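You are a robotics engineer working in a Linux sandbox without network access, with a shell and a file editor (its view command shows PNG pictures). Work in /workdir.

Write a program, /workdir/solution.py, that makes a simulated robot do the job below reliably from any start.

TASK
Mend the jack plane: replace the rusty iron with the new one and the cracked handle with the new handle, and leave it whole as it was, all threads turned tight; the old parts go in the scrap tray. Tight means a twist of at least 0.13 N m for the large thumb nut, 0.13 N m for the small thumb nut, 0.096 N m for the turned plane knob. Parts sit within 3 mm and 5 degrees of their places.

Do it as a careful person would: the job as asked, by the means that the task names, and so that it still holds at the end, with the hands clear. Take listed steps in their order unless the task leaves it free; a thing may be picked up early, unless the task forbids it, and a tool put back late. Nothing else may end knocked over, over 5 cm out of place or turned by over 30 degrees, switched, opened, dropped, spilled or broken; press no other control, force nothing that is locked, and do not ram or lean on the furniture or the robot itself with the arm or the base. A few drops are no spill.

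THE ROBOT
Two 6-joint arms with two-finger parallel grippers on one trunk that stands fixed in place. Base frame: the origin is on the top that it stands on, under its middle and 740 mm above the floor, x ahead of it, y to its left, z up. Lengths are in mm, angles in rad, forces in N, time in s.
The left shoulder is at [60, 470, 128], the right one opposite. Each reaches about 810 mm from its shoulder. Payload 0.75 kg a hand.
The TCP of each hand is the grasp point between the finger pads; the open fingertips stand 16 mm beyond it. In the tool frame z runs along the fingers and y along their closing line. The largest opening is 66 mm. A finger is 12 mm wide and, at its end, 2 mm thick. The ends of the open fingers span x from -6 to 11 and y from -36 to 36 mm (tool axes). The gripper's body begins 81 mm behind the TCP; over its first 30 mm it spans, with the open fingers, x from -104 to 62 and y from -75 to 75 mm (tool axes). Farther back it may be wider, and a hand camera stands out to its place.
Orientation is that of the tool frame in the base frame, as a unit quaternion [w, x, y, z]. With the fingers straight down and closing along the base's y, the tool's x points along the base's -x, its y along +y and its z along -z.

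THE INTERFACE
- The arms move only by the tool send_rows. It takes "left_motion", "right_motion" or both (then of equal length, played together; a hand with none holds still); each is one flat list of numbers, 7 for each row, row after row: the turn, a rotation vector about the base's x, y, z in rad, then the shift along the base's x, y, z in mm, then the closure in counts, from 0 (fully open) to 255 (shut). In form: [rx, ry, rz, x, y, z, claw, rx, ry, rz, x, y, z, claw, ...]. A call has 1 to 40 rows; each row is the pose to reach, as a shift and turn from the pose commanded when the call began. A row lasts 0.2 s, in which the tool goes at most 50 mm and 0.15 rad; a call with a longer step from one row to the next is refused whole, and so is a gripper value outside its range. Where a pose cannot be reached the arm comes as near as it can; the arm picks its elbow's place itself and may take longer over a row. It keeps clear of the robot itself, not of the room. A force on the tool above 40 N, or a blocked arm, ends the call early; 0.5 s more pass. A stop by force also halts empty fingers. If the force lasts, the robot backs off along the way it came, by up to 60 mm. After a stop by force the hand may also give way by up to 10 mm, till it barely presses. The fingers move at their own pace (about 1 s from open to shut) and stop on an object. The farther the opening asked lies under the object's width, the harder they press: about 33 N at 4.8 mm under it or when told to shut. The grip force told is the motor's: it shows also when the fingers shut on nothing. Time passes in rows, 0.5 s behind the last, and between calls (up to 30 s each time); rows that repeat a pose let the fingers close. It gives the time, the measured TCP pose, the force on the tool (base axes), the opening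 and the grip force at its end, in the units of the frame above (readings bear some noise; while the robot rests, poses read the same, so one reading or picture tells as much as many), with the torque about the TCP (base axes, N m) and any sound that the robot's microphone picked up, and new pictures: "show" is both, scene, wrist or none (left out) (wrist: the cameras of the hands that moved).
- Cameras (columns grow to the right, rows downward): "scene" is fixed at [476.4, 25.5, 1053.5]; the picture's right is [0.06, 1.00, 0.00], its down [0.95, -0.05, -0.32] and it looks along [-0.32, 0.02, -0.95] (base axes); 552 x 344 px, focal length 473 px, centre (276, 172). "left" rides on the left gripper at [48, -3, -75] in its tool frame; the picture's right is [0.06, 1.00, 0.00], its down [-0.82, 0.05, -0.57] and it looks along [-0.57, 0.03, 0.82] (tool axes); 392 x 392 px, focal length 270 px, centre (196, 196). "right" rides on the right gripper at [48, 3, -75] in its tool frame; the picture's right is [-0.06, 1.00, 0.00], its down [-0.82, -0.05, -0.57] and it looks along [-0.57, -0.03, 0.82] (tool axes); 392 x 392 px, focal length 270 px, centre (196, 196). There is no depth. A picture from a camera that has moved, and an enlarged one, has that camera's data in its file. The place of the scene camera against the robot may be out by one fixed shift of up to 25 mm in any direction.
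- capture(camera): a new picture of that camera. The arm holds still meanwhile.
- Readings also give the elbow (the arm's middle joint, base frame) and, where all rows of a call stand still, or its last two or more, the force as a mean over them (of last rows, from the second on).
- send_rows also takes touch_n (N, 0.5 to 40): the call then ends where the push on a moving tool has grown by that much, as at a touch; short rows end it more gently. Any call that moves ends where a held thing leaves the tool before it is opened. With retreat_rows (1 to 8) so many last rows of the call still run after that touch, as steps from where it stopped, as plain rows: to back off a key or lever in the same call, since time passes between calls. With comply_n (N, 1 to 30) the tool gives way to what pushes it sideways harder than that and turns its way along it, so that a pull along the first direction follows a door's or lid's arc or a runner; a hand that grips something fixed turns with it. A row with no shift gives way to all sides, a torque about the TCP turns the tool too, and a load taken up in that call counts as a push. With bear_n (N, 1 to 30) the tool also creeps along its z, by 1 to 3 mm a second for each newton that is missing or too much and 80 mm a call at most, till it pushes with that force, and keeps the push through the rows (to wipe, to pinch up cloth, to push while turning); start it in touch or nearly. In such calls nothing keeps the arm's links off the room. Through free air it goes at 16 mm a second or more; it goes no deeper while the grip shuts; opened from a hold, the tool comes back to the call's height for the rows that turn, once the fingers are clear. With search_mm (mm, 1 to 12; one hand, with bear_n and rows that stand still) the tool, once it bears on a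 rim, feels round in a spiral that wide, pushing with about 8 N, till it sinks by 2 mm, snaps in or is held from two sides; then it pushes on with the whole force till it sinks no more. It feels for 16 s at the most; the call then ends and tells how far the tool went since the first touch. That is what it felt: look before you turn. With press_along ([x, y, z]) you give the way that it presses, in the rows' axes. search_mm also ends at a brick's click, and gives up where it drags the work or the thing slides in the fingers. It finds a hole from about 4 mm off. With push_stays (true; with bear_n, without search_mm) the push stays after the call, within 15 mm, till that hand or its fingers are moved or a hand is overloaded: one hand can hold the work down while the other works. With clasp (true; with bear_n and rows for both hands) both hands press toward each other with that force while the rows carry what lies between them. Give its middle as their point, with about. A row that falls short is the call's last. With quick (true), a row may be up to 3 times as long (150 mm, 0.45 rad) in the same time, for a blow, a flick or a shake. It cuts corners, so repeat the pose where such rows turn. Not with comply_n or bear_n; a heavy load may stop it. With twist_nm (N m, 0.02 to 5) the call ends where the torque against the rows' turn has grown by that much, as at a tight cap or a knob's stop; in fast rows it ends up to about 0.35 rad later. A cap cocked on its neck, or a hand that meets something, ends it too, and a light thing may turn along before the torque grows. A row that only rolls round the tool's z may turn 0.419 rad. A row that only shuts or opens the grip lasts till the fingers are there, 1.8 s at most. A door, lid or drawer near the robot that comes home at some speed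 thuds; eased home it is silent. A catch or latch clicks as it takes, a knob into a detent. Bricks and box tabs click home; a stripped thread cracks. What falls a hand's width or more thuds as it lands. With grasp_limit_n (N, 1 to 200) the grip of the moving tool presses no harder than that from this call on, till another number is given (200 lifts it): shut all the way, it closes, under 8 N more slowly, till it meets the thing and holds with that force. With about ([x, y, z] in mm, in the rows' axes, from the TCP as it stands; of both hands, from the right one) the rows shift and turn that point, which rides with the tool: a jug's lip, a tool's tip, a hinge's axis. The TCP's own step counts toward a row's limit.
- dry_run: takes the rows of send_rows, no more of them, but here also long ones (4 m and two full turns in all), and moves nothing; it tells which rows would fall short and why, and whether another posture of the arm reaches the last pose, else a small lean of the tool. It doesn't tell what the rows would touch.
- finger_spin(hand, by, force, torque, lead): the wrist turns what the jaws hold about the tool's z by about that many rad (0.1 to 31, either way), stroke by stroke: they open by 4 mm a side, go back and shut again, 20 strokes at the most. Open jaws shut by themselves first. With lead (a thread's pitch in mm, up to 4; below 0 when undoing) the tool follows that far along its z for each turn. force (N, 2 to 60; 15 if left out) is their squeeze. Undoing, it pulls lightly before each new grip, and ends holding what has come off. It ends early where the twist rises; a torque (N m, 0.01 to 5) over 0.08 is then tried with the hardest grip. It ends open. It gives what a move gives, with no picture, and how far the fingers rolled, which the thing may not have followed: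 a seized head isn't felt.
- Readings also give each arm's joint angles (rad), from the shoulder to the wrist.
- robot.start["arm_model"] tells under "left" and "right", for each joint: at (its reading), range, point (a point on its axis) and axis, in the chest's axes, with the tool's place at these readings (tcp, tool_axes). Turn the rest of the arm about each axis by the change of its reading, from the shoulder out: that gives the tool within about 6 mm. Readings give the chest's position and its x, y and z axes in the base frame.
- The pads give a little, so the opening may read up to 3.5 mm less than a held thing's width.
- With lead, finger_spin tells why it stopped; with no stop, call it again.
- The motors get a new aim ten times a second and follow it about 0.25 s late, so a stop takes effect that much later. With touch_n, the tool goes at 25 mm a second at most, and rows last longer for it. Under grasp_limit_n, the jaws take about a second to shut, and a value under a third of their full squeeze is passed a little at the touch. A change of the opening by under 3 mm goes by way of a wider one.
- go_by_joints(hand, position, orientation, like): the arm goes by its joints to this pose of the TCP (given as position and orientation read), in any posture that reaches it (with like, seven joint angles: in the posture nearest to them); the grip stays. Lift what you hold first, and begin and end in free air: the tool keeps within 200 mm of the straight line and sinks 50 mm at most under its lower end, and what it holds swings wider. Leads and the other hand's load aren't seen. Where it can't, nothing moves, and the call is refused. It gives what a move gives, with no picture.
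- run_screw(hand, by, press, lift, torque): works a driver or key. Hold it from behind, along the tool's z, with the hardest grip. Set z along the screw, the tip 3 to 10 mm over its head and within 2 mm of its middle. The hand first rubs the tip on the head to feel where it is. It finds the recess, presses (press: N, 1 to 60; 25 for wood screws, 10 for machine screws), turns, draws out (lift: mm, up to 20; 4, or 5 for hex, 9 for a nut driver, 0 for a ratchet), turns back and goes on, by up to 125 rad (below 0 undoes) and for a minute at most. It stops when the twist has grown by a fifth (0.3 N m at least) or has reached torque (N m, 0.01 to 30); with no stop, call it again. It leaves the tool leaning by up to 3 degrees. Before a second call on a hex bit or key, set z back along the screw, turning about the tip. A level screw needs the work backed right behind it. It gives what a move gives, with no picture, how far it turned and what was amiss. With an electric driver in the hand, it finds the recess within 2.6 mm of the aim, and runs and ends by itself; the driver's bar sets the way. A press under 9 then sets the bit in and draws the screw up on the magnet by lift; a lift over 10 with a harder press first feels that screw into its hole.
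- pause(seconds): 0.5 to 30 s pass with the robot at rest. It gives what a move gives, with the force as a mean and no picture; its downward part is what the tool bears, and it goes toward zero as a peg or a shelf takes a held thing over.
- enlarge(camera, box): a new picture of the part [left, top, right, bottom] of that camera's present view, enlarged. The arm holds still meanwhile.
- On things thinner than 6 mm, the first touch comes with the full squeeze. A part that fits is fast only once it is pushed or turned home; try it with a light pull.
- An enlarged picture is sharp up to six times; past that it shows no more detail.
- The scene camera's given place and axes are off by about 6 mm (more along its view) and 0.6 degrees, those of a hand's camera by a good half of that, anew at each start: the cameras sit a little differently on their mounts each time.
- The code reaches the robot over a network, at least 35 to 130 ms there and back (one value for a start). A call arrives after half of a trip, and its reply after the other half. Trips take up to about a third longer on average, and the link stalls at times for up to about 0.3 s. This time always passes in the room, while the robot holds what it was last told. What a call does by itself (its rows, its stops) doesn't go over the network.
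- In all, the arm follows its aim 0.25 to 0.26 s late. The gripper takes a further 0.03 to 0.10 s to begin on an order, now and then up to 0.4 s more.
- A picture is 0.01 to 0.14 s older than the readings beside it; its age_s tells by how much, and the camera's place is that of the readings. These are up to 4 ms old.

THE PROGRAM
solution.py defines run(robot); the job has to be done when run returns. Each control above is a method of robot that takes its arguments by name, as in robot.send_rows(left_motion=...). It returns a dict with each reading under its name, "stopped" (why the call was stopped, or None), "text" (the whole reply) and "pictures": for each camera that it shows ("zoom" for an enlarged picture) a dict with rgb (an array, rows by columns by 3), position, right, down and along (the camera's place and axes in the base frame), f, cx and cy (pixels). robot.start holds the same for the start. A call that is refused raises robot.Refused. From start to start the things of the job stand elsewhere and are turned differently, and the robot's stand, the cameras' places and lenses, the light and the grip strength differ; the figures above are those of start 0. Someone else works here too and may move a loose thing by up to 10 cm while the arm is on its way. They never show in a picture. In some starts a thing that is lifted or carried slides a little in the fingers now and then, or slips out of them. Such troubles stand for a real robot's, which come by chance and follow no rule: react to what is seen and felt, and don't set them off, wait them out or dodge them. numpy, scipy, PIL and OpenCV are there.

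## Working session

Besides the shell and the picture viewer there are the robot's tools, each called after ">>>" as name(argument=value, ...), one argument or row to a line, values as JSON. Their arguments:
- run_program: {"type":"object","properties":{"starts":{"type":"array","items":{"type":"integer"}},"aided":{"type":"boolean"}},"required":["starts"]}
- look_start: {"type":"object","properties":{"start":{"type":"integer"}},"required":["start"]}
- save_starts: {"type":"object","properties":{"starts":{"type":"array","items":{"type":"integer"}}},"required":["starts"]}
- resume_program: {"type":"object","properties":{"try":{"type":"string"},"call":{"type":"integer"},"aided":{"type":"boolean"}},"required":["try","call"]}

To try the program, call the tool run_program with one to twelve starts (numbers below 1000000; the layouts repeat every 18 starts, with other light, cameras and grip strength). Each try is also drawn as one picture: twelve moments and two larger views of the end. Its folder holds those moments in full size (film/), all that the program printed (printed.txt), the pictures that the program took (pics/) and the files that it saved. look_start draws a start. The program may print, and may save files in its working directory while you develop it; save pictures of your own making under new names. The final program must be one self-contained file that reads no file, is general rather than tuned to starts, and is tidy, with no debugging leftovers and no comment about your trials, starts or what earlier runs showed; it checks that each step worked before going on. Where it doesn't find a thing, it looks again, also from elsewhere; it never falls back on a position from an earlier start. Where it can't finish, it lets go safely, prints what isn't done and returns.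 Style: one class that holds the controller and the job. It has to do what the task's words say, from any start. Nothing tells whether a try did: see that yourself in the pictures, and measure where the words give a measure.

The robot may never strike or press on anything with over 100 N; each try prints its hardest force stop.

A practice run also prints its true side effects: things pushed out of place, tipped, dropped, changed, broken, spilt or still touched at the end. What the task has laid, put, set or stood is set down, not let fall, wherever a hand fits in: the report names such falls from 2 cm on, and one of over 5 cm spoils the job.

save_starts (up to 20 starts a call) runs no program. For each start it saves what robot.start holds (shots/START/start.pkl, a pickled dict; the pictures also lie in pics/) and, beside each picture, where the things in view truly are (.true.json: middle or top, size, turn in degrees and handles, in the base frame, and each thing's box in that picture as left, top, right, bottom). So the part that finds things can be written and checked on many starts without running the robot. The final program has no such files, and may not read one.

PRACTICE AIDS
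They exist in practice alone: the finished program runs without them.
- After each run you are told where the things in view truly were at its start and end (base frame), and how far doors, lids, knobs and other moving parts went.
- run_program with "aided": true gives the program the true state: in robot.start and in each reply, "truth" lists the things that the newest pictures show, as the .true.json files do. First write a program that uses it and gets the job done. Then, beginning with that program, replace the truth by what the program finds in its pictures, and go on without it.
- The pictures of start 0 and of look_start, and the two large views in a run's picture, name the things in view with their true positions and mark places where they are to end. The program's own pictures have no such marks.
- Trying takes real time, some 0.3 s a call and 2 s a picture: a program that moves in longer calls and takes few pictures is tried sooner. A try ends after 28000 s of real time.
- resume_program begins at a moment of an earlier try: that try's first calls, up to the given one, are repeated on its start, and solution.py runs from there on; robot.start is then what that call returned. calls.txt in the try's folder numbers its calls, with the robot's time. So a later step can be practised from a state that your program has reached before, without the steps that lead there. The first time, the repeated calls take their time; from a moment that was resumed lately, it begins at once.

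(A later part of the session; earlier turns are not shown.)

```bash
cd /workdir && sed -n 300,610p src/d_job.py
```

```text
                       if other not in (name, "tray", "rest") and norm((place - self.places[name])[:2, 3]) < 170]
        return joined(*meshes)

    def confirm(self, name, picture, starts=1, leniency=0.0):
        """Fits a thing near its known place in a picture and corrects it and the arm; tells if it is there."""
        hand, joints = picture["hand"], picture["joints"]
        slots, change = np.r_[self.slots[hand], self.slots[name]], abs(joints - self.looked[hand])
        self.spread[self.slots[hand], self.slots[hand]] += (ARM_DRIFT ** 2 * min(1, 0.02 + change.max())
                                                            + REACH_DRIFT ** 2 * min(1, change[:3].max()))
        self.looked[hand] = joints

        def view_with(step):
            tool = bent(self.arms[hand], joints, self.errors[hand] + step[:21])[0]
            return inv(tool @ self.mounts[hand]) @ self.places[name] @ nudge(step[21:])

        centre = view_with(np.zeros(27))
        slopes = np.transpose([step_of(inv(centre) @ view_with(step)) for step in np.eye(27) * 1e-4]) / 1e-4
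        spread = slopes @ self.spread[np.ix_(slots, slots)] @ slopes.T + camera_spread(centre, 0.06, 0.2)
        view, share, left = best_fit(picture, self.whole(name), centre, spread, self.cover(picture, name), starts)
        if share < 0.68 - FAINT.get(name, 0) - leniency:
            return False
        gain = self.spread[:, slots] @ slopes.T @ inv(spread)
        step = gain @ step_of(inv(centre) @ view)
        self.spread -= gain @ (spread - left) @ gain.T
        for side in HANDS:
            self.errors[side] = self.errors[side] + step[self.slots[side]]
        for thing in self.places:
            self.places[thing] = self.places[thing] @ nudge(step[self.slots[thing]])
        return True

    def shows(self, picture, name):
        """The share of a thing that lies in a picture and not behind the fingers."""
        points = moved(inv(self.camera(picture)) @ self.places[name], SKINS[name]["points"][::9])
        return np.mean(within(picture, pixels(picture, points)) & ~hidden(points, self.cover(picture, None)))

    def evidence(self, picture, name=None):
        """What each pixel says for or against each tone; nothing where the hand or another thing explains it."""
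        camera = self.camera(picture)
        blind = silhouette(picture, self.cover(picture, None), 4)
        if "tones" not in picture:
            picture["tones"] = tone_maps(picture, camera, blind)
        tones = picture["tones"]
        for other in self.places.keys() - {name}:
            mesh = placed(self.whole(other), inv(camera) @ self.places[other])
            for tone in set(mesh["paint"]):
                alike = tones[tone] + (tone in (PLAIN, DARK)) * tones[GREY] - (other == "tray") * tones[ASH] > 0.2
                blind = blind | silhouette(picture, mesh, 4, tone) & alike
        return {tone: (2 * suits - 1) * ~blind for tone, suits in tones.items()}

    def look(self, hand, name):
        """Takes a picture, checks the hand's load in it and corrects the place of a thing that may have been nudged."""
        picture, slots = self.photo(hand), self.slots[name]
        if hand in self.held:
            self.inspect(picture)
        self.spread[np.ix_(slots, slots)] += own_spread(self.places[name], (0, 0, 0.23), (0.7, 0.7, 0))
        if not self.confirm(name, picture) and not self.confirm(name, picture, 15, 0.07):
            self.lost.add(name)
            raise RuntimeError(f"the {name} is not where it was")
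        return picture

    def holds(self, hand):
        return abs(self.opening(hand) - span(*self.held[hand]) + 1.5) < 3.5

    def inspect(self, picture):
        """Measures how the load sits in the fingers."""
        hand = picture["hand"]
        (name, grip), mount = self.held[hand], self.mounts[hand]
        cover = self.cover(picture, name)
        if not self.holds(hand):
            raise RuntimeError(f"the {name} has left the fingers")
        degrees, mm = ((0.3, 0.3, 0.1), (0.1, 0.1, 1.5)) if name in self.turns else ((0.7, 2, 0.7), (1.2, 0.3, 1.2))
        for starts, slack in ((1, 1), (20, 4)):
            spread = camera_spread(grip, slack * np.array(degrees), slack * np.array(mm))
            view, share, _ = best_fit(picture, MESHES[name], inv(mount) @ grip, spread, cover, starts)
            if share > 0.72 - FAINT.get(name, 0):
                break
        if share < 0.5 - FAINT.get(name, 0):
            raise RuntimeError(f"the {name} is not seen in the fingers")
        self.held[hand] = name, mount @ view

    def gauge(self, name, picture):
        """Where a part on the plane is seen to be, or None."""
        plane = inv(self.camera(picture)) @ self.places["plane"]
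        cover = joined(self.cover(picture, None), placed(self.whole("plane", name), plane))
        spread = np.diag(np.r_[np.radians([2, 2, 3]), 1, 1, 3] ** 2)
        view, share, _ = best_fit(picture, MESHES[name], plane @ PARTS[name]["seat"], spread, cover, 6)
        return self.camera(picture) @ view if share > 0.65 else None

    def seated(self, name, place, leniency=1.0):
        """Whether a part at that place sits on its seat."""
        off = inv(self.places["plane"] @ PARTS[name]["seat"]) @ place
        mm, degrees = norm(off[:3, 3]), tilt(off) if name in self.turns else np.degrees(norm(turn_of(off)))
        return mm < 2.8 * leniency and degrees < 4 * leniency

    # ----------------------------------------------------------------------- finding
    def viewpoints(self, hand, point, height):
        """Poses of the tool, so high over the bench, from which its camera sees the point; the easiest first."""
        points, poses = self.obstacles(), []
        for yaw, back in product(range(0, 360, 30), (0.0, 0.25, 0.5)):
            tool = pose((*point[:2], 0), yaw) @ gripping((-back * height, 0, height))
            joints = self.solve(hand, tool)
            if joints is not None and self.clearance(tool, OPEN, points, self.held.get(hand)) > 30:
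                cost = 4 * abs(back - 0.22) + abs(joints - self.joints(hand)).max() / 3
                poses.append((cost + self.strain(hand, tool, OPEN, points, 0), tool))
        return [tool for _, tool in sorted(poses, key=lambda pair: pair[0])]

    def nearest_hand(self, name):
        return min(self.held or HANDS, key=lambda hand: norm(self.place_of(name)[:2, 3] - SHOULDERS[hand]))

    def views(self, hand, point, heights):
        """Pictures of a point on the bench from these heights, each from another side."""
        used = []
        if hand not in self.held:
            self.set_opening(hand, OPEN)
        for height in heights:
            tools = self.viewpoints(hand, point, height)
            tools.sort(key=lambda tool: any(norm(turn_of(inv(tool) @ other)) < 1 for other in used))
            if tools:
                used.append(tools[0])
                self.travel(hand, tools[0])
                yield self.photo(hand)

    def overview(self):
        """Pictures that together show the whole bench, from one hand and then the other."""
        for hand in sorted(HANDS, key=lambda hand: hand != self.busy):
            side = np.sign(SHOULDERS[hand][1])
            if hand not in self.held:
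                self.set_opening(hand, OPEN)
            for x, y, yaw in OUTLOOKS:
                self.travel(hand, gripping((x, side * y, 300), side * yaw))
                yield self.photo(hand)

    def candidates(self, name, pictures):
        """Where a thing may be, going by these pictures: places with their pictures, the likeliest first."""
        yaws = np.arange(0, 360, 30 if "nut" in name else 12 if name in PARTS else 6)
        rests = [(rest, self.whole(name)) for rest in resting(name)]
        if name == "new iron":
            rests.append((ON_REST, joined(MESHES[name], MESHES["rest"])))
        if "handle" in name:
            rests += [(pose((0, 0, 11), roll=roll), MESHES[name]) for roll in (65, -65)]
        elif name in PARTS:
            rests += [(pose((0, 0, height)) @ rests[0][0], MESHES[name]) for height in (20, 40)]
        guesses, found = [], []
        for picture in pictures:
            camera, evidence = self.camera(picture), self.evidence(picture, name)
            for rest, mesh in rests:
                guesses += [(score, place @ rest, picture, evidence, mesh)
                            for score, place in sightings(picture, camera, evidence, placed(mesh, rest), yaws)]
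            if name in PARTS and "plane" in self.places and len(pictures) == 1:
                guesses.append((1, self.places["plane"] @ PARTS[name]["seat"], picture, evidence, MESHES[name]))
        guesses = [guess for guess in guesses if self.margin(guess[1][None, :3, 3]) > -55]
        for _, place, picture, evidence, mesh in sorted(guesses, key=lambda guess: -guess[0])[:16]:
            camera, spread = self.camera(picture), own_spread(place, 7 if name in PARTS else 3, 5)
            view, share, _ = best_fit(picture, mesh, inv(camera) @ place, spread, self.cover(picture, name), 6)
            found.append((share * likeness(picture, evidence, placed(mesh, view)), camera @ view, picture))
        return [find[1:] for find in sorted(found, key=lambda find: -find[0]) if find[0] > 0.35]

    def tumbled(self, name, pictures, allowed, rivals=()):
        """Where in the allowed part of the grid a part in any posture may be, going by pictures from several sides.

        Gives places with their clearest pictures, the likeliest first. Places given as rivals compete with a lead."""
        mesh, tone, views, found = MESHES[name], SKINS[name]["paint"][0], [], []
        for picture in pictures:
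            layer = np.minimum(self.evidence(picture, name)[tone], 2 * picture["tones"][tone] - 1).astype(np.float32)
            views.append((picture, self.camera(picture), layer * ~silhouette(picture, self.cover(picture, None), 2)))
        surface = {key: values[::1 + len(values) // 250] for key, values in SKINS[name].items()}
        for k, place in enumerate((*rivals, *tumbles(views, surface, allowed))):
            spread, shares = own_spread(place, 5, 3), []
            for picture, camera, _ in 2 * views:
                view, share, spread = best_fit(picture, mesh, inv(camera) @ place, spread + own_spread(place, 0.3, 0.7),
                                               self.cover(picture, name))
                place = camera @ view
                shares.append(share)
            shares = shares[len(views):]
            found.append((sum(shares) + 3 * coverage(views, surface, place[None])[0], place, pictures[np.argmax(shares)], k, np.mean(shares)))
        return [find for find in sorted(found, key=lambda find: -find[0]) if find[0] > 1.5]

    def adopt(self, name, place, picture):
        """Takes a sighting as a thing's place; tells whether the picture bears it out."""
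        if name in PARTS and "plane" in self.places and self.seated(name, place, 1.6):
            self.assume(name, self.places["plane"] @ PARTS[name]["seat"], 0.7, (1, 1, 0.7 + 2 * (name in self.turns)))
        elif name in PARTS:
            self.assume(name, place, 8, 15)
        else:
            self.assume(name, levelled(name, place), (0.1, 0.1, 4), (25, 25, 0.2))
        return self.confirm(name, picture, 12)

    def study(self, hand, name):
        """Looks at a thing closely from several sides; tells whether it is there."""
        pictures, rise = [], 70 * (hand in self.held)
        for picture in self.views(hand, self.places[name][:3, 3], np.add((200, 170, 150), rise)):
            if not self.confirm(name, picture, 12):
                return False
            pictures.append(picture)
        if name == "new iron" and sum(map(self.bevel, pictures)) < -0.08:
            self.assume(name, self.places[name] @ pose(yaw=180), 1, 1)
        if pictures and name in PARTS:
            self.classify(name, pictures[-1])
        return bool(pictures)

    def bevel(self, picture):
        """How much darker the new iron looks where its bevel should be than at its other end."""
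        points = [(x, y, 2) for x in (-55.5, -46, 46, 55.5) for y in range(-16, 17, 4)]
        places = pixels(picture, moved(inv(self.camera(picture)) @ self.places["new iron"], points))
        shades = np.log(sampled(picture["rgb"].mean(axis=2), places) + 4).reshape(4, -1).mean(axis=1)
        return shades @ (-1, 1, -1, 1)

    def classify(self, name, picture):
        """Notes what a part rests on, where that is its seat, the bench, the tray or the iron's rest."""
        place = self.places[name]
        if name in self.turns and self.on_bolt(name) and self.height(name) < PARTS[name]["entry"]:
            self.turns[name] = np.clip(self.height(name) / PITCH, 0, TURNS)
        elif not self.seated(name, place):
            floors = (4,) if self.in_tray(name) else (0, 12) if name == "new iron" else (0,)
            flat = min((levelled(name, place, floor) for floor in floors), key=lambda flat: abs((flat - place)[2, 3]))
            alone = self.rooms(name, [flat], 1)[0] > 4
            if abs((flat - place)[2, 3]) < 5 + 3 * alone and posture(name, place)[1] < 4 + 11 * alone:
                self.assume(name, flat, (0.2, 0.2, 2), (3, 3, 0.3))
                self.confirm(name, picture, 4)
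            if name == "new iron" and abs((ON_REST - place)[2, 3]) < 5 and "rest" not in self.places:
                self.assume("rest", self.places[name], 0, 0)
            return
        self.fitted.add(name)
        del self.places[name]

    def guesses(self, name, last):
        """Places that a thing may have, with their pictures: round its last place first, then all over the bench."""
        rounds = [(self.overview(), True)]
        if last is not None:
            nearby = self.views(self.nearest_hand(name), last[:3, 3], (280, 240, 260, 220))
            rounds.insert(0, (nearby, norm(GRID - last[:2, 3], axis=2) < 180))
        for shots, allowed in rounds:
            pictures = []
            for picture in shots:
                pictures.append(picture)
                yield from self.candidates(name, [picture])[:1]
            if name in PARTS and len(pictures) > 1:
                yield from self.tumbled(name, pictures, allowed & (self.margins > 0))[:2]

    def search(self, name):
        """Looks for a thing till a close look bears out a guess."""
        last = self.places.get(name)
        self.lost.add(name)
        for place, picture in self.guesses(name, last):
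            if name == "new iron" and last is not None and abs(heading(inv(last) @ place)) > 90:
                place = place @ pose(yaw=180)
            try:
                if self.adopt(name, place, picture) and self.study(self.nearest_hand(name), name):
                    return self.lost.discard(name)
            finally:
                if name in self.lost and last is not None:
                    self.places[name] = last
        raise RuntimeError(f"the {name} is not to be found")

    def sight(self, name):
        """Looks for a thing in the pictures of the whole bench."""
        if any(self.adopt(name, *candidate) for candidate in self.candidates(name, self.pictures)[:3]):
            for picture in sorted(self.pictures, key=lambda picture: -self.shows(picture, name)):
                if self.shows(picture, name) > 0.6:
                    self.confirm(name, picture, 8)
        else:
            self.places.pop(name, None)

    def chart(self):
        """Maps how far each point of the grid lies inside the bench's mat, and if an elbow has a wall behind it."""
        leaning = [name for name, place in self.places.items() if posture(name, place)[1] > 5]
        self.bare |= cKDTree(self.obstacles(leaning)[:, :2]).query(GRID, distance_upper_bound=30)[0] < 30
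        for picture in self.pictures:
            mat = from_above(picture, self.camera(picture), self.evidence(picture)[MAT] > 0) > 0.5
            self.bare |= cv2.morphologyEx(np.uint8(mat), cv2.MORPH_OPEN, np.ones((6, 6))) > 0
        inside, outside = (cv2.distanceTransform(np.uint8(side), cv2.DIST_L2, 5) for side in (self.bare, ~self.bare))
        self.margins = CELL * (inside - outside)
        for picture in self.pictures[::len(OUTLOOKS)]:
            if picture["tones"][PALE][len(picture["rgb"]) // 2:].mean() < 0.15:
                self.arms[picture["hand"]]["elbow room"] = 150

    def prepare(self, hand):
        """Brings a hand to its place of waiting and finds its camera's seat."""
        self.play(hand, np.linspace(self.joints(hand), self.solve(hand, PARKED[hand]), 8)[1:])
        self.anchor(hand)
        for yaw in (0, 40, -40, 170):
            if yaw:
                self.travel(hand, PARKED[hand] @ pose(yaw=yaw))
            if self.calibrate(hand):
                return
        raise RuntimeError(f"the {hand} camera does not make out the fingers")

    def locate(self, *names):
        """Finds things in the pictures of the whole bench and then looks at each of them closely."""
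        self.pictures = self.pictures or list(self.overview())
        for name in names:
            self.sight(name)
        self.chart()
        for name in sorted(names, key=lambda name: name not in self.places):
            hands = sorted(HANDS, key=lambda hand: hand != self.busy) if name == "plane" else [None]
            if name not in self.places or not all(self.study(hand or self.nearest_hand(name), name) for hand in hands):
                self.search(name)
        self.chart()

    def survey(self):
        """Finds the plane, the tray and the new handle, and learns the arms' errors from them."""
        for hand in HANDS:
            self.prepare(hand)
        self.pictures = []
        self.locate("plane", "tray", "new handle")
```

```bash
cd /workdir && sed -n 1,300p src/e_work.py
```

```text
    # ----------------------------------------------------------------------- planning
    def height(self, name):
        """How far a part is over its seat."""
        return (inv(self.places["plane"]) @ self.place_of(name))[2, 3] - PARTS[name]["seat"][2, 3]

    def on_bolt(self, name):
        return norm((inv(self.places["plane"]) @ self.place_of(name) - PARTS[name]["seat"])[:2, 3]) < 7

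    def in_tray(self, name):
        points = moved(inv(self.places["tray"]) @ self.place_of(name), FOOTPRINTS[name])
        return name in self.places and (abs(points.mean(axis=0)[:2]) < (70, 95)).all() and points[:, 2].min() < 14

    def lies_ready(self, name):
        """Whether a part rests the right way up on the mat, with room round it."""
        place = self.place_of(name)
        lying = place @ inv(PARTS[name]["lying"])
        return (name in self.places and tilt(lying) < 5 and abs(lying[2, 3]) < 5 and self.margin(place[None, :3, 3]) > 20
                and self.rooms(name, [place], 1)[0] > 8)

    def strain(self, hand, tool, opening, points, lift):
        """What speaks against working with the tool at this pose and so far over it; infinite where it cannot."""
        joints = self.solve(hand, tool)
        if joints is None or self.solve(hand, pose((0, 0, lift)) @ tool, joints) is None:
            return np.inf
        back = tool @ pose((0, 0, -70))
        room = min(self.clearance(way, opening, points)
                   for way in (tool, (tool + back) / 2, back, pose((0, 0, lift)) @ tool))
        if room < -1.5 or self.solve(hand, back, joints) is None:
            return np.inf
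        reach = norm(tool[:2, 3] - 200 * tool[:2, 2] - SHOULDERS[hand])
        return (2 / max(room, 0.25) - 4 * min(room, 0) + max(reach - 400, 220 - reach, 0) / 150
                + 2 * max(1.5 - leeway(self.arms[hand], joints), 0) + max(abs(joints[5]) - 2.6, 0)
                + max(self.trespass(tool), self.trespass(back)) / 12 + 0.3 * (hand != self.busy))

    def takes(self, name, place, worst, lift=60):
        """The easiest ways to take a part from a place, with grips that are better than worst: cost, hand and grip."""
        points = self.obstacles([name])
        takes = [(cost + 1.5 * self.failures[name, hand, grip.tobytes()]
                  + self.strain(hand, place @ grip, span(name, grip) + GAPE, points, lift), hand, grip)
                 for grip, cost in PARTS[name]["grips"] if cost < worst and (place @ grip)[2, 2] < -0.2
                 and self.clearance(place @ grip, span(name, grip), points) > -1 for hand in HANDS]
        return sorted((take for take in takes if take[0] < np.inf), key=lambda take: take[0])[:20]

    def plan(self, name, targets, worst=np.inf, onward=None, place=None):
        """The hand, grip and target that serve best to move a part, or None; early targets are preferred.

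        onward tells whether the work can go on from a target. With place, the part is imagined to rest there."""
        if not targets:
            return None
        if place is not None:
            takes = self.takes(name, place, worst)
        else:
            takes = [(0, hand, inv(grip)) for hand, (held, grip) in self.held.items() if held == name] or self.takes(
                name, self.place_of(name), worst, PARTS[name]["entry"] + 25 if self.on_bolt(name) else 60)
        points, best = self.obstacles([name]), (np.inf, None)
        for rank, (target, lift) in enumerate(targets):
            choice = best
            for cost, hand, grip in takes:
                if cost + 0.03 * rank + 0.2 < choice[0] and (target @ grip)[2, 2] < -0.4:
                    tool = target @ grip if lift > 70 else landing(name, target, grip)
                    cost += 0.03 * rank + self.strain(hand, tool, span(name, grip) + GAPE, points, lift)
                    choice = min(choice, (cost, (hand, grip, target)), key=lambda choice: choice[0])
            if choice is not best and (onward is None or onward(target)):
                best = choice
        return best[1]

    def rooms(self, name, targets, floor):
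        """The room, seen from above, that a part would have at each of the targets."""
        points = self.obstacles([name])
        taken = cKDTree(points[points[:, 2] > floor][:, :2])
        return taken.query([moved(target, FOOTPRINTS[name])[:, :2] for target in targets])[0].min(axis=1)

    def spots(self, name, near, rest):
        """Places on the bare bench with room round them for a part that rests in that way, the nearest first."""
        cells = GRID[::4, ::5][(norm(GRID[::4, ::5] - near, axis=2) < 280) & (self.margins[::4, ::5] > 45)]
        targets = [pose((*cell, 0), yaw) @ rest for cell in cells for yaw in range(0, 360, 45)]
        targets = [target for target in targets if self.margin(moved(target, FOOTPRINTS[name])).min() > 30]
        if not targets:
            return []
        rooms = self.rooms(name, targets, 1)
        middles = np.array(targets)[:, :2, 3]
        order = np.argsort(norm(middles - near, axis=1) + 4 * np.maximum(45 - rooms, 0)
                           + 2 * np.maximum(170 - norm(middles, axis=1), 0) + 3 * np.maximum(20 - middles[:, 0], 0)
                           + np.maximum(90 - self.margin(middles), 0))
        order = order[rooms[order] > 14]
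        return [(targets[k], 60) for k in np.r_[order[:24], order[24:600:7]]]

    def rest_spots(self, name):
        """Places on the rest from which the new iron can be taken to its seat, the easiest first."""
        if name != "new iron" or "rest" not in self.places:
            return []
        points, seat = self.obstacles([name]), self.places["plane"] @ IRON_SEAT

        def cost(target):
            return min(self.strain(hand, target @ grip, span(name, grip) + GAPE, points, 60)
                       + self.strain(hand, seat @ grip, span(name, grip) + GAPE, points, 75)
                       for hand in HANDS for grip, cost in PARTS[name]["grips"] if cost < 2)

        targets = [self.places["rest"] @ pose((0, y, 0), yaw) @ pose((x, 0, 0))
                   for x, y, yaw in product((6, 15), (8, 35), (0, 180, 172, -172))]
        costs = np.array([cost(target) for target in targets])
        return [(targets[k], 60) for k in np.argsort(costs) if costs[k] < min(costs.min() + 3, 99)]

    def tray_spots(self, name, rest):
        """Places on the tray's floor for a part that rests in that way; an iron goes to one side, to leave room."""
        tray = self.places["tray"]
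        layout = np.array(list(product((-40, -15, 0, 15, 40), (-60, -45, 0, 45, 60), (0, 90, 180, 270))))
        targets = [tray @ pose((x, y, 4), yaw) @ rest for x, y, yaw in layout]
        rooms = self.rooms(name, targets, tray[2, 3] + 5.5)
        order = np.argsort(-np.minimum(rooms, 22) - 9 * ("iron" in name) * (layout[:, 1] != 0), kind="stable")
        return [(targets[k], 60) for k in order[rooms[order] > 12]]

    def swing(self, hand, name):
        """The widest range of the last joint in which the hand can work a nut or the knob."""
        place, points = self.places["plane"] @ PARTS[name]["seat"], self.obstacles([name])
        tool, best, first = place @ PARTS[name]["grips"][0][0], (0.0, 0.0), None
        joints = self.solve(hand, tool)
        joints = self.solve(hand, tool @ pose(yaw=180)) if joints is None else joints
        if joints is None or self.solve(hand, pose((0, 0, 45)) @ self.tool(hand, joints), joints) is None:
            return best
        for angle in np.linspace(-2.9, 2.9, 30):
            tool = self.tool(hand, np.r_[joints[:5], angle])
            clear = self.clearance(tool, PARTS[name]["width"] + GAPE, points[points[:, 2] > place[2, 3]]) > 2
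            first = (angle if first is None else first) if clear and self.trespass(tool) < 15 else None
            if first is not None and angle - first > best[1] - best[0]:
                best = first, angle
        return best

    # ----------------------------------------------------------------------- handling
    def approach(self, hand, name, grip):
        """Brings the open fingers round a part, looking all the way; grip is the tool's pose on the part."""
        thing, opening = "plane" if name in self.fitted else name, span(name, grip) + GAPE
        self.set_opening(hand, opening, grasp_limit_n=200)
        if thing in self.turns:
            sides = [self.place_of(name) @ grip @ pose((0, 0, -50), yaw) for yaw in (150, -150, 100, -100)]
            points = self.obstacles()
            for tool in [tool for tool in sides if self.strain(hand, tool, opening, points, 0) < 2][:1]:
                self.travel(hand, tool)
                self.look(hand, thing)
        self.travel(hand, self.place_of(name) @ grip @ pose((0, 0, -70)))
        self.look(hand, thing)
        self.glide(hand, self.place_of(name) @ grip @ pose((0, 0, -35)))
        self.settle(hand, self.place_of(name) @ grip @ pose((0, 0, -35)), 2)
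        self.look(hand, thing)
        self.glide(hand, self.place_of(name) @ grip, 10)
        self.look(hand, thing)
        self.settle(hand, self.place_of(name) @ grip)

    def close(self, hand, name, width, force=200):
        self.set_opening(hand, 0, grasp_limit_n=force)
        if abs(self.opening(hand) - width + 1.5) > 3:
            raise RuntimeError(f"the fingers missed the {name}")

    def take(self, hand, name, place):
        """Notes that the hand holds the part, which is at that place."""
        self.held[hand] = name, inv(self.tool(hand)) @ place
        self.fitted.discard(name)
        self.places.pop(name, None)

    def lose(self, hand):
        """Notes that the load has to be looked for under the hand."""
        name = self.held[hand][0]
        place = self.place_of(name) if self.on_bolt(name) else levelled(name, self.place_of(name))
        del self.held[hand]
        self.assume(name, place, 8, 15)
        self.lost.add(name)

    def rise(self, hand, height):
        self.glide(hand, pose((0, 0, height)) @ self.tool(hand), 10)

    def pull(self, hand, goal, **options):
        """Takes the load up to the goal; tells, by the lag and the force, whether it came freely."""
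        self.glide(hand, goal, 7, **options)
        return 1.5 * (goal - self.tool(hand))[2, 3] - self.now[hand + "_contact_force"][2] < 14

    def lift(self, hand):
        """Lifts the load along its bolt or away from what is near, by stages so that one that sticks is felt."""
        load, tool, points = self.held[hand], self.tool(hand), self.obstacles()

        def room(way):
            tools = [pose(share * way) @ tool for share in (0.4, 1)]
            if self.solve(hand, tools[1]) is None:
                return -np.inf
            return sum(min(self.clearance(tool, self.opening(hand), points, load), 10) for tool in tools)

        if self.on_bolt(load[0]):
            way = np.array([0, 0, max(PARTS[load[0]]["entry"] + 15 - self.height(load[0]), 16)])
        else:
            ways = [moved(pose(yaw=yaw), (aside, 0, 40)) for aside in (0, 15) for yaw in range(0, 360, 45)]
            way = max(ways, key=lambda way: room(way) - norm(way[:2]) / 5)
        for share in np.linspace(16 / way[2], 1, 1 + int(way[2] / 14)):
            if not self.pull(hand, pose(share * way) @ tool):
                self.glide(hand, tool, 6)
                self.lose(hand)
                raise RuntimeError(f"the {load[0]} sticks")

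    def centre(self, hand, name, force=200):
        """Shuts the fingers on a loose nut, which slides into the middle between them."""
        self.close(hand, name, PARTS[name]["width"], force)
        tool = self.tool(hand)
        self.places[name] = pose(-tool[:3, 1] * (inv(tool) @ self.places[name])[1, 3]) @ self.places[name]

    def grip_nut(self, hand, name, grip):
        """Grips a loose nut crosswise first, where there is room, so that it ends on the wrist's axis."""
        opening, points, tool = span(name, grip) + GAPE, self.obstacles([name]), self.place_of(name) @ grip
        angle = self.reach(hand, tool)[5]
        turns = [turn for turn in (90, -90, 60, -60) if abs(angle - np.radians(turn)) < 2.9 and all(
            self.strain(hand, tool @ pose(yaw=yaw), opening, points, 0) < 3 for yaw in (turn / 2, turn))]
        self.approach(hand, name, grip @ pose(yaw=turns[0] if turns else 0))
        if turns:
            self.centre(hand, name, 16)
            self.set_opening(hand, opening)
            self.roll(hand, angle)
        self.centre(hand, name)

    def pick(self, hand, name, grip):
        if hand in self.held:
            return
        self.failures[name, hand, grip.tobytes()] += 1
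        if name in self.turns and tilt(grip) > 170 and tilt(self.place_of(name)) < 30:
            self.grip_nut(hand, name, grip)
        else:
            self.approach(hand, name, grip)
            self.close(hand, name, span(name, grip))
        self.take(hand, name, self.place_of(name))
        self.lift(hand)
        self.inspect(self.photo(hand))
        self.failures[name, hand, grip.tobytes()] -= 1

    def let_go(self, hand):
        """Opens the fingers and draws them back."""
        self.set_opening(hand, span(*self.held.pop(hand)) + GAPE)
        self.glide(hand, self.tool(hand) @ pose((0, 0, -45)), 12)

    def put(self, hand, target, support=None):
        """Sets the load down on the bench, or on a support whose place is checked first."""
        name = self.held[hand][0]
        self.travel(hand, pose((0, 0, 45)) @ landing(name, target, inv(self.held[hand][1])))
        if support:
            on_support = inv(self.places[support]) @ target
            self.look(hand, support)
            target = self.places[support] @ on_support
        else:
            self.inspect(self.photo(hand))
        tool = landing(name, target, inv(self.held[hand][1]))
        self.glide(hand, pose((0, 0, 6)) @ tool, 10)
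        self.settle(hand, pose((0, 0, 6)) @ tool, 1.5)
        self.glide(hand, pose((0, 0, -2)) @ tool, 4)
        self.ease(hand)
        shift = (self.place_of(name) - target)[:2, 3]
        self.assume(name, pose((*shift, 0)) @ target, (0.2, 0.2, 3), (2, 2, 0.3))
        self.let_go(hand)
        self.look(hand, name)

    def move(self, name, targets, worst=np.inf, onward=None, support=None):
        """Takes a part to one of the targets; tells whether there was a way to."""
        choice = self.plan(name, targets, worst, onward)
        if choice is not None:
            hand, grip, target = choice
            self.pick(hand, name, grip)
            self.put(hand, target, support)
        return choice is not None

    def turn_over(self, name, near):
        """Sets a part down so that the next move can bring it nearer to the right way up; tells if there was a way."""
        rests = resting(name)

        def onward(place, better):
            targets = [(pose((*place[:2, 3], 0), yaw) @ rest, 60) for rest in better for yaw in range(0, 360, 45)]
            return self.plan(name, targets, place=place)

        return any(self.move(name, self.spots(name, near, rests[k]), onward=partial(onward, better=rests[:k]))
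                   for k in range(1, len(rests)))

    def lay_out(self, name, near, onward=None):
        """Sets a part the right way up on its rest or near a point, if possible where the work can go on from."""
        if self.move(name, self.rest_spots(name)):
            return
        for _ in range(4):
            spots = self.spots(name, near, PARTS[name]["lying"])
            checks = (onward, None) if onward else (None,)
            if any(self.move(name, spots, worst, check) for check in checks for worst in (3, np.inf)):
                return
            if not self.turn_over(name, near):
                break
        raise RuntimeError(f"there is no way to set the {name} down")

    def fetch(self, name, seats):
        """Takes a part in a grip that serves for one of these poses on its seat; gives the hand."""
        targets = [(seat, max(PARTS[name]["entry"] + 35, 71)) for seat in seats]
        choice = self.plan(name, targets, 2)
        if choice is None:
            self.lay_out(name, (self.place_of(name) + seats[0])[:2, 3] / 2,
                         lambda place: self.plan(name, targets, 3, place=place))
            choice = self.plan(name, targets, 3)
        if choice is None:
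            raise RuntimeError(f"there is no way to bring the {name} to its seat")
        self.pick(choice[0], name, choice[1])
        return choice[0]
```

```bash
cd /workdir && sed -n 300,600p src/e_work.py; cat src/x_dbg.py src/x_drop.py
```

```text
        return choice[0]

    def over_seat(self, hand, name, height, aside=(0, 0), yaw=0.0):
        """The tool's pose that holds the load so high over its seat; a nut keeps the turn that it has."""
        seat, grip = self.places["plane"] @ pose((*aside, height)) @ PARTS[name]["seat"], self.held[hand][1]
        if name not in self.turns:
            return seat @ pose(yaw=yaw) @ inv(grip)
        return seat @ gripping((0, 0, -FINGERTIP), heading(inv(seat) @ self.tool(hand)) + 180) @ pose(-grip[:3, 3])

    def thread(self, hand, name, depth, attempt, **options):
        """Feeds the load's hole so far over the end of its bolt, a little aside on later attempts.

        The shoulder alone makes the last of the way, since each further joint would scatter it sideways."""
        entry = PARTS[name]["entry"]
        inward = unit(moved(inv(self.places["plane"]), (*SHOULDERS[hand], 0))[:2] - PARTS[name]["seat"][:2, 3])
        aside = 0.4 * inward + moved(pose(yaw=137 * attempt), (0.75 * np.sqrt(max(attempt - 1, 0)), 0, 0))[:2]
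        self.glide(hand, self.over_seat(hand, name, entry + 5), 8)
        self.look(hand, "plane")
        joints = self.reach(hand, self.over_seat(hand, name, entry - 1, aside), self.joints(hand))
        self.settle(hand, self.tool(hand, self.dipped(hand, joints, -4.5)), 0.45, self.held[hand][1][:3, 3], 10)
        self.play(hand, [self.dipped(hand, self.joints(hand), self.height(name) - entry + depth)], 2.5, **options)

    def lower(self, hand, name, height, pace, yaw=0.0):
        """Lowers the load along its bolt; gives how far it stays over that height."""
        self.glide(hand, self.over_seat(hand, name, height, yaw=yaw), pace)
        self.look(hand, "plane")
        return self.height(name) - height

    def verify(self, hand, name):
        """Checks that a part sits on its seat, from several sides if one look leaves doubt."""
        place = self.gauge(name, self.look(hand, "plane"))
        if place is None or not self.seated(name, place, 1.6 if name in self.turns else 1):
            self.assume(name, self.place_of(name) if place is None else place, 3, 3)
            if not self.study(hand, name):
                self.lost.add(name)
            if name not in self.fitted or self.slack(name) > 2.5:
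                raise RuntimeError(f"the {name} does not sit right")

    # ----------------------------------------------------------------------- threads
    def wrist_for(self, name):
        """The hand that works a thread best, and the range of its last joint there."""
        place = self.places["plane"] @ PARTS[name]["seat"]
        swings = {hand: self.swing(hand, name) for hand in self.held or HANDS}
        hand = max(swings, key=lambda hand: min(np.ptp(swings[hand]), 4) - norm(place[:2, 3] - SHOULDERS[hand]) / 60
                   - 99 * (np.ptp(swings[hand]) < 0.75))
        if np.ptp(swings[hand]) < 0.75:
            raise RuntimeError(f"there is no room to turn the {name}")
        return hand, *swings[hand]

    def round_grip(self, hand, name, angle, height=0.0):
        """The tool's pose on a seated nut or knob, so high over the usual grip, with the last joint at that angle."""
        seat, grip = self.places["plane"] @ PARTS[name]["seat"], pose((0, 0, height)) @ PARTS[name]["grips"][0][0]
        for yaw in (0, 180):
            joints = self.solve(hand, seat @ grip @ pose(yaw=yaw))
            if joints is not None:
                return grip @ pose(yaw=yaw + np.degrees(joints[5] - angle))
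        raise RuntimeError(f"the {hand} arm cannot reach the {name}")

    def regrip(self, hand, name, angle, force=200):
        """Opens, turns the wrist back to that angle, centres the fingers anew and shuts them."""
        self.set_opening(hand, PARTS[name]["width"] + GAPE)
        if self.adrift[hand]:
            self.anchor(hand)
        self.roll(hand, angle)
        self.look(hand, "plane")
        self.settle(hand, self.place_of(name) @ self.round_grip(hand, name, self.joints(hand)[5], self.slack(name)), 0.7)
        self.close(hand, name, PARTS[name]["width"], force)

    def tug(self, hand):
        """Pulls a nut lightly upward; tells whether it came free, and else goes back."""
        tool, aim = self.tool(hand), self.aims[hand]
        if all(self.pull(hand, pose((0, 0, height)) @ tool, relax=False) for height in (7, 15)):
            return True
        self.send(hand, [(self.aims[hand] + aim) / 2, aim, aim])
        return False

    def unscrew(self, name):
        """Runs a nut off its bolt and lifts it."""
        hand, low, high = self.wrist_for(name)
        self.approach(hand, name, self.round_grip(hand, name, low, self.slack(name)))
        self.close(hand, name, PARTS[name]["width"])
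        self.turns[name] = self.slack(name) / PITCH
        while self.turns[name] < 2 * TURNS:
            self.roll(hand, high)
            self.turns[name] += (high - low) / (2 * np.pi)
            grip = inv(self.tool(hand)) @ pose((0, 0, self.slack(name))) @ self.place_of(name)
            if self.turns[name] > TURNS - 0.5 and self.tug(hand):
                self.take(hand, name, self.tool(hand) @ grip)
                self.rise(hand, 12)
                self.look(hand, "plane")
                return
            self.regrip(hand, name, low)
        raise RuntimeError(f"the {name} does not come off")

    def start_nut(self, name):
        """Sets a nut on its bolt and turns it till the thread has it; gives the hand and the range of its wrist."""
        entry, seat = PARTS[name]["entry"], PARTS[name]["seat"]
        self.fetch(name, [self.places["plane"] @ seat @ pose(yaw=yaw) for yaw in range(0, 360, 45)])
        hand, low, high = self.wrist_for(name)
        self.travel(hand, self.places["plane"] @ seat @ self.round_grip(hand, name, low, entry + 25))
        for angle in ((low + high) / 2, high):
            self.look(hand, "plane")
            self.roll(hand, angle)
        self.look(hand, "plane")
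        for attempt in range(9):
            self.thread(hand, name, entry - TURNS * PITCH + 4, attempt, relax=False)
            self.roll(hand, low, 0.3)
            self.ease(hand)
            if not self.tug(hand):
                del self.held[hand]
                self.fitted.add(name)
                self.turns[name] = TURNS - (high - low) / (2 * np.pi)
                return hand, low, high
            self.roll(hand, high)
        raise RuntimeError(f"the thread does not take the {name}")

    def wring(self, hand, needed):
        """Turns the wrist on in steps that shrink as the twist grows; gives the greatest twist that lasted."""
        twists = [0.0] * 4
        while len(twists) < 22 and np.mean(twists[-4:]) < 2 * needed:
            step = np.clip(1000 * (3.3 * needed - twists[-1]) / STIFFNESS[5], 0, 0.025)
            self.send(hand, [self.aims[hand] - step * np.eye(6)[5]] * 2)
            twists.append(self.now[hand + "_torque"][2])
        return np.convolve(twists, np.ones(4) / 4).max()

    def tighten(self, hand, name, angle):
        """Turns a nut or the knob in short strokes with the full grip; tells whether it has got tight.

        It has once it bears twice the twist that it needs, or, where the fingers slip before that, a third
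        more than it needs in several strokes."""
        needed, firm = PARTS[name]["torque"], 0
        for stroke in range(8):
            self.regrip(hand, name, angle)
            twist = self.wring(hand, needed)
            self.turns[name] -= (angle - self.joints(hand)[5]) / (2 * np.pi)
            firm += twist > 1.35 * needed
            if twist >= 2 * needed or firm == 4:
                self.set_opening(hand, PARTS[name]["width"] + GAPE)
                self.rise(hand, 35)
                return True
            if stroke > 0 and twist < 0.6 * needed:
                break
        return False

    # ----------------------------------------------------------------------- the steps
    def stand_up(self, name):
        if tilt(self.place_of(name)) > 10 or self.held:
            self.pictures = []
            self.lay_out(name, self.place_of(name)[:2, 3])

    def set_aside(self, name):
        if name in self.fitted and name in self.turns:
            self.unscrew(name)
        if not self.lies_ready(name):
            self.lay_out(name, self.place_of(name)[:2, 3])

    def scrap(self, name):
        """Takes an old part to the tray, if need be by way of a spot that the other hand reaches."""
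        if self.in_tray(name):
            return
        spots = self.tray_spots(name, posture(name, self.place_of(name))[0])
        if not self.move(name, spots, 3 if self.on_bolt(name) else np.inf, support="tray"):
            spots = self.tray_spots(name, PARTS[name]["lying"])
            self.lay_out(name, (self.places["tray"] + self.place_of(name))[:2, 3] / 2,
                         lambda place: self.plan(name, spots, place=place))
            self.move(name, spots, support="tray")
        if not self.in_tray(name):
            raise RuntimeError(f"the {name} is not in the tray")

    def fit(self, name):
        """Puts an iron, the cap or a handle over its bolt and down on its seat."""
        if name in self.fitted:
            return
        entry, hand = PARTS[name]["entry"], self.fetch(name, [self.places["plane"] @ PARTS[name]["seat"]])
        self.travel(hand, self.over_seat(hand, name, entry + 20))
        self.look(hand, "plane")
        for attempt in range(9):
            self.thread(hand, name, 5, attempt)
            if self.lower(hand, name, entry - 9, 3) < 3.7:
                break
        else:
            raise RuntimeError(f"the {name} does not go over its bolt")
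        for height in (*np.arange(entry - 25, 20, -25), 14, 6):
            if self.lower(hand, name, height, 6) > 6:
                raise RuntimeError(f"the {name} sticks on its bolt")
            self.settle(hand, self.over_seat(hand, name, height), 0.7, self.held[hand][1][:3, 3], 3)
        for yaw in (0, 2, 0, -2, 0, 4, 0, -4, 0):
            if self.lower(hand, name, -2, 3, yaw) < 4 and yaw == 0:
                break
        else:
            raise RuntimeError(f"the {name} does not go down on its seat")
        self.fitted.add(name)
        self.let_go(hand)
        self.verify(hand, name)

    def screw_on(self, name):
        """Runs a nut or the knob home and turns it tight."""
        if name in self.fitted and name != "knob" and abs(self.turns[name]) > 2.5:
            self.unscrew(name)
        if name in self.fitted:
            hand, low, high = self.wrist_for(name)
            self.approach(hand, name, self.round_grip(hand, name, high, self.slack(name)))
        else:
            hand, low, high = self.start_nut(name)
        home = self.turns[name] == 0
        while not (home and self.tighten(hand, name, min(high, (low + high) / 2 + 0.25))):
            if self.turns[name] < -4:
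                raise RuntimeError(f"the {name} does not run home")
            self.regrip(hand, name, high, 16)
            home = not self.roll(hand, low, 0.3 if self.turns[name] > 1.5 else 0.15, twist_nm=0.09)
            self.turns[name] -= (high - self.joints(hand)[5]) / (2 * np.pi)
        if self.turns[name] > 2.5:
            raise RuntimeError(f"the {name} jams on its bolt")
        self.turns[name] = 0.0
        if name != "knob":
            self.verify(hand, name)

    # ----------------------------------------------------------------------- the whole
    def back_off(self):
        """Gets the working hand clear after a mishap."""
        hand = self.busy
        if hand in self.held and not self.holds(hand):
            self.lose(hand)
        if hand not in self.held and self.claws[hand] == 255:
            self.set_opening(hand, self.opening(hand) + GAPE)
        if self.adrift[hand]:
            self.anchor(hand)
        if hand in self.held:
            self.lift(hand)
        elif self.clearance(self.tool(hand), self.opening(hand), self.obstacles()) < 25:
            self.glide(hand, self.tool(hand) @ pose((0, 0, -55)), 12)

    def recover(self, name, tries):
        """Finds again what has been lost; if nothing has, starts afresh with the part that was being worked on."""
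        if self.busy:
            self.back_off()
        if name and not self.lost:
            if self.held:
                self.lay_out(name, self.place_of(name)[:2, 3])
            self.lost = {"plane", name} - self.fitted
        for thing in sorted(self.lost | ({"plane"} if name and tries > 1 else set()), key=lambda thing: thing in PARTS):
            self.search(thing)

    def attempt(self, step, name):
        """Does a step, and after a mishap recovers and tries again; tells whether it got done."""
        for tries in range(7):
            try:
                if tries:
                    self.recover(name, tries)
                step(name) if name else step()
                return True
            except (RuntimeError, ValueError, LookupError, self.robot.Refused) as mishap:
                print(f"Mishap: {mishap}.")
        return False

    def withdraw(self):
        """Sets down what a hand still holds, and takes the hands away from the work."""
        for hand, (name, _) in list(self.held.items()):
            if self.on_bolt(name) or not self.move(name, self.spots(name, self.tool(hand)[:2, 3], resting(name)[0])):
                while self.now[hand + "_contact_force"][2] < 6:
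                    self.rise(hand, -8)
                self.let_go(hand)
        if self.busy:
            self.park(self.busy)

    def mend(self):
        """Does the job. The large nut is tightened once more at the end, since what it clamps may have settled."""
        steps = [(self.survey, None), (self.stand_up, "new handle"), (self.locate, "new iron"),
                 (self.set_aside, "large nut"), (self.set_aside, "cap"), (self.scrap, "rusty iron"),
                 (self.fit, "new iron"), (self.fit, "cap"), (self.screw_on, "large nut"),
                 (self.set_aside, "small nut"), (self.scrap, "cracked handle"), (self.fit, "new handle"),
                 (self.screw_on, "small nut"), (self.screw_on, "knob"), (self.screw_on, "large nut")]
        while steps and self.attempt(*steps[0]):
            del steps[0]
        self.lost.clear()
        self.attempt(self.withdraw, None)
        undone = ", ".join(f"{step.__name__.replace('_', ' ')} {name or 'the bench'}" for step, name in steps)
        print(f"Not done: {undone}." if undone else "The plane is mended.")


def run(robot):
    PlaneMender(robot).mend()


# ---- development only
import pickle, time, traceback, builtins, base64
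np.set_printoptions(suppress=True, linewidth=200, precision=2)
DBG = {"n": 0, "log": [], "m": None, "tag": "", "quiet": 0, "k": 0, "out": open('log.txt', 'w')}
def dprint(*a): builtins.print(*a, file=DBG['out'], flush=True)
def print(*a):
    m = DBG['m']; dprint('!!!!', *a); builtins.print(f"[{m.robot.n}]", *a)
    if 'Mishap' in str(a[0]): dprint(''.join(traceback.format_exc().split('\n')[1::1][k] + '\n' for k, l in enumerate(traceback.format_exc().split('\n')[1:]) if 'File' in l and ', in g' not in l).replace('File', '').replace('solution.py', ''))
def ddraw(c, mesh, view, cover, tag, s=2):
    im = cv2.resize(np.ascontiguousarray(c['rgb']), None, fx=s, fy=s, interpolation=cv2.INTER_CUBIC)
    for u, v in (outline(c, mesh, view, cover, 3, 3000)['places'] + .5) * s - .5:
        cv2.circle(im, (int(u * 16), int(v * 16)), 12, (0, 255, 255), -1, cv2.LINE_AA, 4)
    cv2.putText(im, tag, (5, 18), 0, .6, (255, 255, 0), 2)
    cv2.imwrite(f"o{DBG['n']:03d}.jpg", im[..., ::-1]); DBG['n'] += 1
_best_fit = best_fit
def best_fit(picture, mesh, centre, spread, cover=None, starts=1):
    r = _best_fit(picture, mesh, centre, spread, cover, starts); d = step_of(inv(centre) @ r[0])
    if 'candidates' not in DBG['tag']:
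        dprint(f"   fit o{DBG['n']:03d} {DBG['tag']} share {r[1]:.2f} step", np.degrees(d[:3]).round(1), d[3:].round(1))
        ddraw(picture, mesh, r[0], cover, f"{DBG['n']} {DBG['tag']} {r[1]:.2f}")
    return r
class Spy:
    def __init__(s, robot): s.r = robot; s.start = robot.start; s.Refused = robot.Refused; s.n = 0
    def __getattr__(s, k):
        f = getattr(s.r, k)
        def g(**kw):
            r = f(**kw); s.n += 1
            DBG['log'].append((s.n, k, {a: b for a, b in kw.items()}, {a: b for a, b in r.items() if a not in ('pictures',)}))
            odd = [l for l in r.get('text', '').split('\n') if not l.startswith(('left_', 'right_', 'chest', 'time', 'left joints', 'right joints', 'truth', 'picture'))]
            if r.get('stopped') or k != 'dry_run' and any('heard' in l or 'leant' in l or 'press' in l or 'reach' in l for l in odd): dprint(f'  [{s.n}]', k, {a: b for a, b in kw.items() if 'motion' not in a}, 'STOP', ' / '.join(odd)[:300])
            return r
        return g
def wrap(name, show=lambda *a, **k: ''):
    f = getattr(PlaneMender, name)
    def g(self, *a, **k):
        DBG['tag'] = name + ' ' + ' '.join(x for x in a if isinstance(x, str))
        tag = DBG['tag']; n0 = self.robot.n
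        r = f(self, *a, **k)
        t = show(self, r, *a, **k)
        if t is not None: dprint(f"[{n0}-{self.robot.n} t{self.now['time']:.0f}]", tag, t)
        return r
    g.__name__ = name
    setattr(PlaneMender, name, g)
def _miss(self, r, hand, goal, *a, **k):
    g = gap(self.tool(hand), goal)
    return f"at {goal[:3, 3].round(0)} miss {np.degrees(g[:3]).round(1)} {g[3:].round(1)} F {self.now[hand + '_contact_force']} w {self.opening(hand)}"
def _pl(P): return f"{P[:3, 3].round(1)} y{heading(P):.1f} t{tilt(P):.1f}"
TN = {'plane': 'jack plane', 'tray': 'scrap tray', 'new iron': 'new iron', 'new handle': 'new handle', 'cap': 'lever cap', 'large nut': 'large thumb nut', 'small nut': 'small thumb nut', 'rusty iron': 'rusty iron', 'cracked handle': 'cracked handle', 'knob': 'turned plane knob'}
def tru(m, *names):
    return ' | '.join(f"{t['name'][:9]} {t['centre']} {t['yaw']} {t['tilt']}".replace('.0', '') for t in m.now.get('truth', []) if 'centre' in t and t['name'] in [TN.get(n) for n in names])
for _n in ('settle', 'glide', 'travel'): wrap(_n, _miss)
wrap('thread', lambda m, r, hand, name, *a, **k: f"h {m.height(name):.1f} off {(inv(m.places['plane'] @ PARTS[name]['seat']) @ m.place_of(name))[:2, 3].round(1)} F {m.now[hand + '_contact_force']}")
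for _n in ('confirm', 'inspect'): wrap(_n, lambda *a, **k: None)
wrap('candidates', lambda m, r, name, *a: ' ; '.join(_pl(c[0]) for c in r[:3]) + ' TRUE ' + tru(m, name))
wrap('study', lambda m, r, hand, name: f"{r} {_pl(m.place_of(name))} fitted {name in m.fitted} TRUE {tru(m, name)}")
wrap('gauge', lambda m, r, name, *a: 'None' if r is None else _pl(inv(m.places['plane'] @ PARTS[name]['seat']) @ r))
wrap('plan', lambda m, r, *a, **k: None if 'place' in k else 'None' if r is None else f"{r[0]} tool tilt {180 - tilt(m.place_of(a[0]) @ r[1]):.0f} -> {_pl(r[2])}")
wrap('chart', lambda m, r, *a: cv2.imwrite('chart.png', np.uint8(np.clip(128 + m.margins, 0, 255) * (abs(m.margins) > 6))) and str([m.arms[h]['elbow room'] for h in HANDS]))
wrap('look', lambda m, r, hand, name: tru(m, name, DBG.get('part')) + (f" grip {np.degrees(turn_of(inv(DBG['g0']) @ m.held[hand][1])).round(1)} {m.held[hand][1][:3, 3].round(1)} h {m.height(m.held[hand][0]):.1f}" if hand in m.held else ''))
wrap('take', lambda m, r, hand, *a: DBG.update(g0=m.held[hand][1]) or str(m.held[hand][1][:3, 3]))
wrap('tug', lambda m, r, hand: f"{r} F {m.now[hand + '_contact_force']}")
wrap('close', lambda m, r, hand, *a: f"w {m.opening(hand)} G {m.now[hand + '_grasp_force']}")
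wrap('roll', lambda m, r, hand, *a, **k: f"{r} j5 {m.joints(hand)[5]:.3f} lag {m.aims[hand][5] - m.joints(hand)[5]:.3f} Tz {m.now[hand + '_torque'][2]} F {m.now[hand + '_contact_force']} turns {m.turns.get(DBG.get('part'), 0):.2f}")
wrap('anchor', lambda m, r, hand: f"{m.tool(hand)[:3, 3]} F {m.now[hand + '_contact_force']}")
wrap('wrist_for', lambda m, r, *a: f"{r[0]} {r[1]:.1f} {r[2]:.1f}")
def save(m, name):
    pickle.dump((DBG['k'], m.robot.n, {a: b for a, b in m.__dict__.items() if a not in ('robot', 'now')} | ({'pictures': []} if DBG['k'] > 2 else {'pictures': [{a: b for a, b in p.items() if a not in ('soft', 'tones')} for p in m.pictures]}), DBG.get('g0')), open(name, 'wb'))
_attempt, _recover = PlaneMender.attempt, PlaneMender.recover
def attempt(m, step, name):
    k = DBG['k']
    if k < DBG.get('first', 0) or (k >= globals().get('LAST', 99) and step.__name__ != 'withdraw'): DBG['k'] += 1; return True
    save(m, f'state{k}.pkl'); DBG['part'] = name
    dprint(f'==== {k} {step.__name__} {name} call {m.robot.n} t {m.now["time"]} real {time.strftime("%X")}')
    if DBG.pop('recover', 0): m.recover(name)
    r = _attempt(m, step, name); DBG['k'] += 1
    return r
def recover(m, name, tries=1):
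    save(m, f"state{DBG['k']}r{m.robot.n}.pkl"); dprint('---- recover', name, m.lost); _recover(m, name, tries)
PlaneMender.attempt, PlaneMender.recover = attempt, recover
def run(robot):
    if "STATE" in globals():
        m = PlaneMender.__new__(PlaneMender); m.robot = Spy(robot); m.now = robot.start
        DBG['first'], m.robot.n, d, DBG['g0'] = pickle.loads(base64.b64decode(STATE)); m.failures = Counter(); m.__dict__.update(d); DBG['recover'] = globals().get('RECOVER', 0)
    else: m = PlaneMender(Spy(robot))
    DBG['m'] = m
    try:
        exp(m) if 'exp' in globals() else m.mend()
        if 'after' in globals(): after(m)
    except Exception: builtins.print(traceback.format_exc()[-1500:]); dprint(traceback.format_exc()); save(m, 'crash.pkl')
    pickle.dump(DBG['log'], open('log.pkl', 'wb'))
wrap('wring', lambda m, r, hand, *a: f"{r:.2f} j5 {m.joints(hand)[5]:.3f} F {m.now[hand + '_contact_force']} G {m.now[hand + '_grasp_force']} " + ' '.join(f"{x[3][hand + '_torque'][2]:.2f}" for x in DBG['log'][-18:]) + ' ' + tru(m, 'plane', DBG['part']))


_send = PlaneMender.send
def send(m, hand, aims, **o):
    if 'rng' not in DBG: DBG['rng'] = np.random.default_rng(int(abs(sum(m.robot.start['pictures']['scene']['position'])) * 100)); DBG['drops'] = []
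    rng = DBG['rng']
    if hand in m.held and len(aims) > 14 and not o and m.held[hand][0] not in DBG['drops'] and len(DBG['drops']) < DROPS and not m.on_bolt(m.held[hand][0]) and norm((m.tool(hand, aims[-1]) - m.tool(hand))[:2, 3]) > 40 and rng.random() < CHANCE:
        k = rng.integers(4, min(len(aims) - 4, 18) if rng.random() < 0.7 else len(aims) - 4); name = m.held[hand][0]; DBG['drops'].append(name)
        origin = forward(m.arms[hand], m.aims[hand])[0]; w = 255 * (1 - (m.opening(hand) + 8) / 66)
        if k > 34: _send(m, hand, aims[:k - 10]); aims = aims[k - 10:]; k = 10; origin = forward(m.arms[hand], m.aims[hand])[0]
        rows = [np.r_[gap(origin, forward(m.arms[hand], a)[0]), 255 if i < k - 2 else w] for i, a in enumerate(aims[:k + 3])]
        m.now = m.robot.send_rows(**{hand + '_motion': np.ravel(rows).tolist()}); m.aims[hand] = aims[k + 2]
        _send(m, hand, [m.aims[hand]])
        raise RuntimeError(f"INJECTED drop of {name} from {m.place_of(name)[:3, 3].round()}")
    return _send(m, hand, aims, **o)
PlaneMender.send = send
DROPS, CHANCE = 4, 0.4
```

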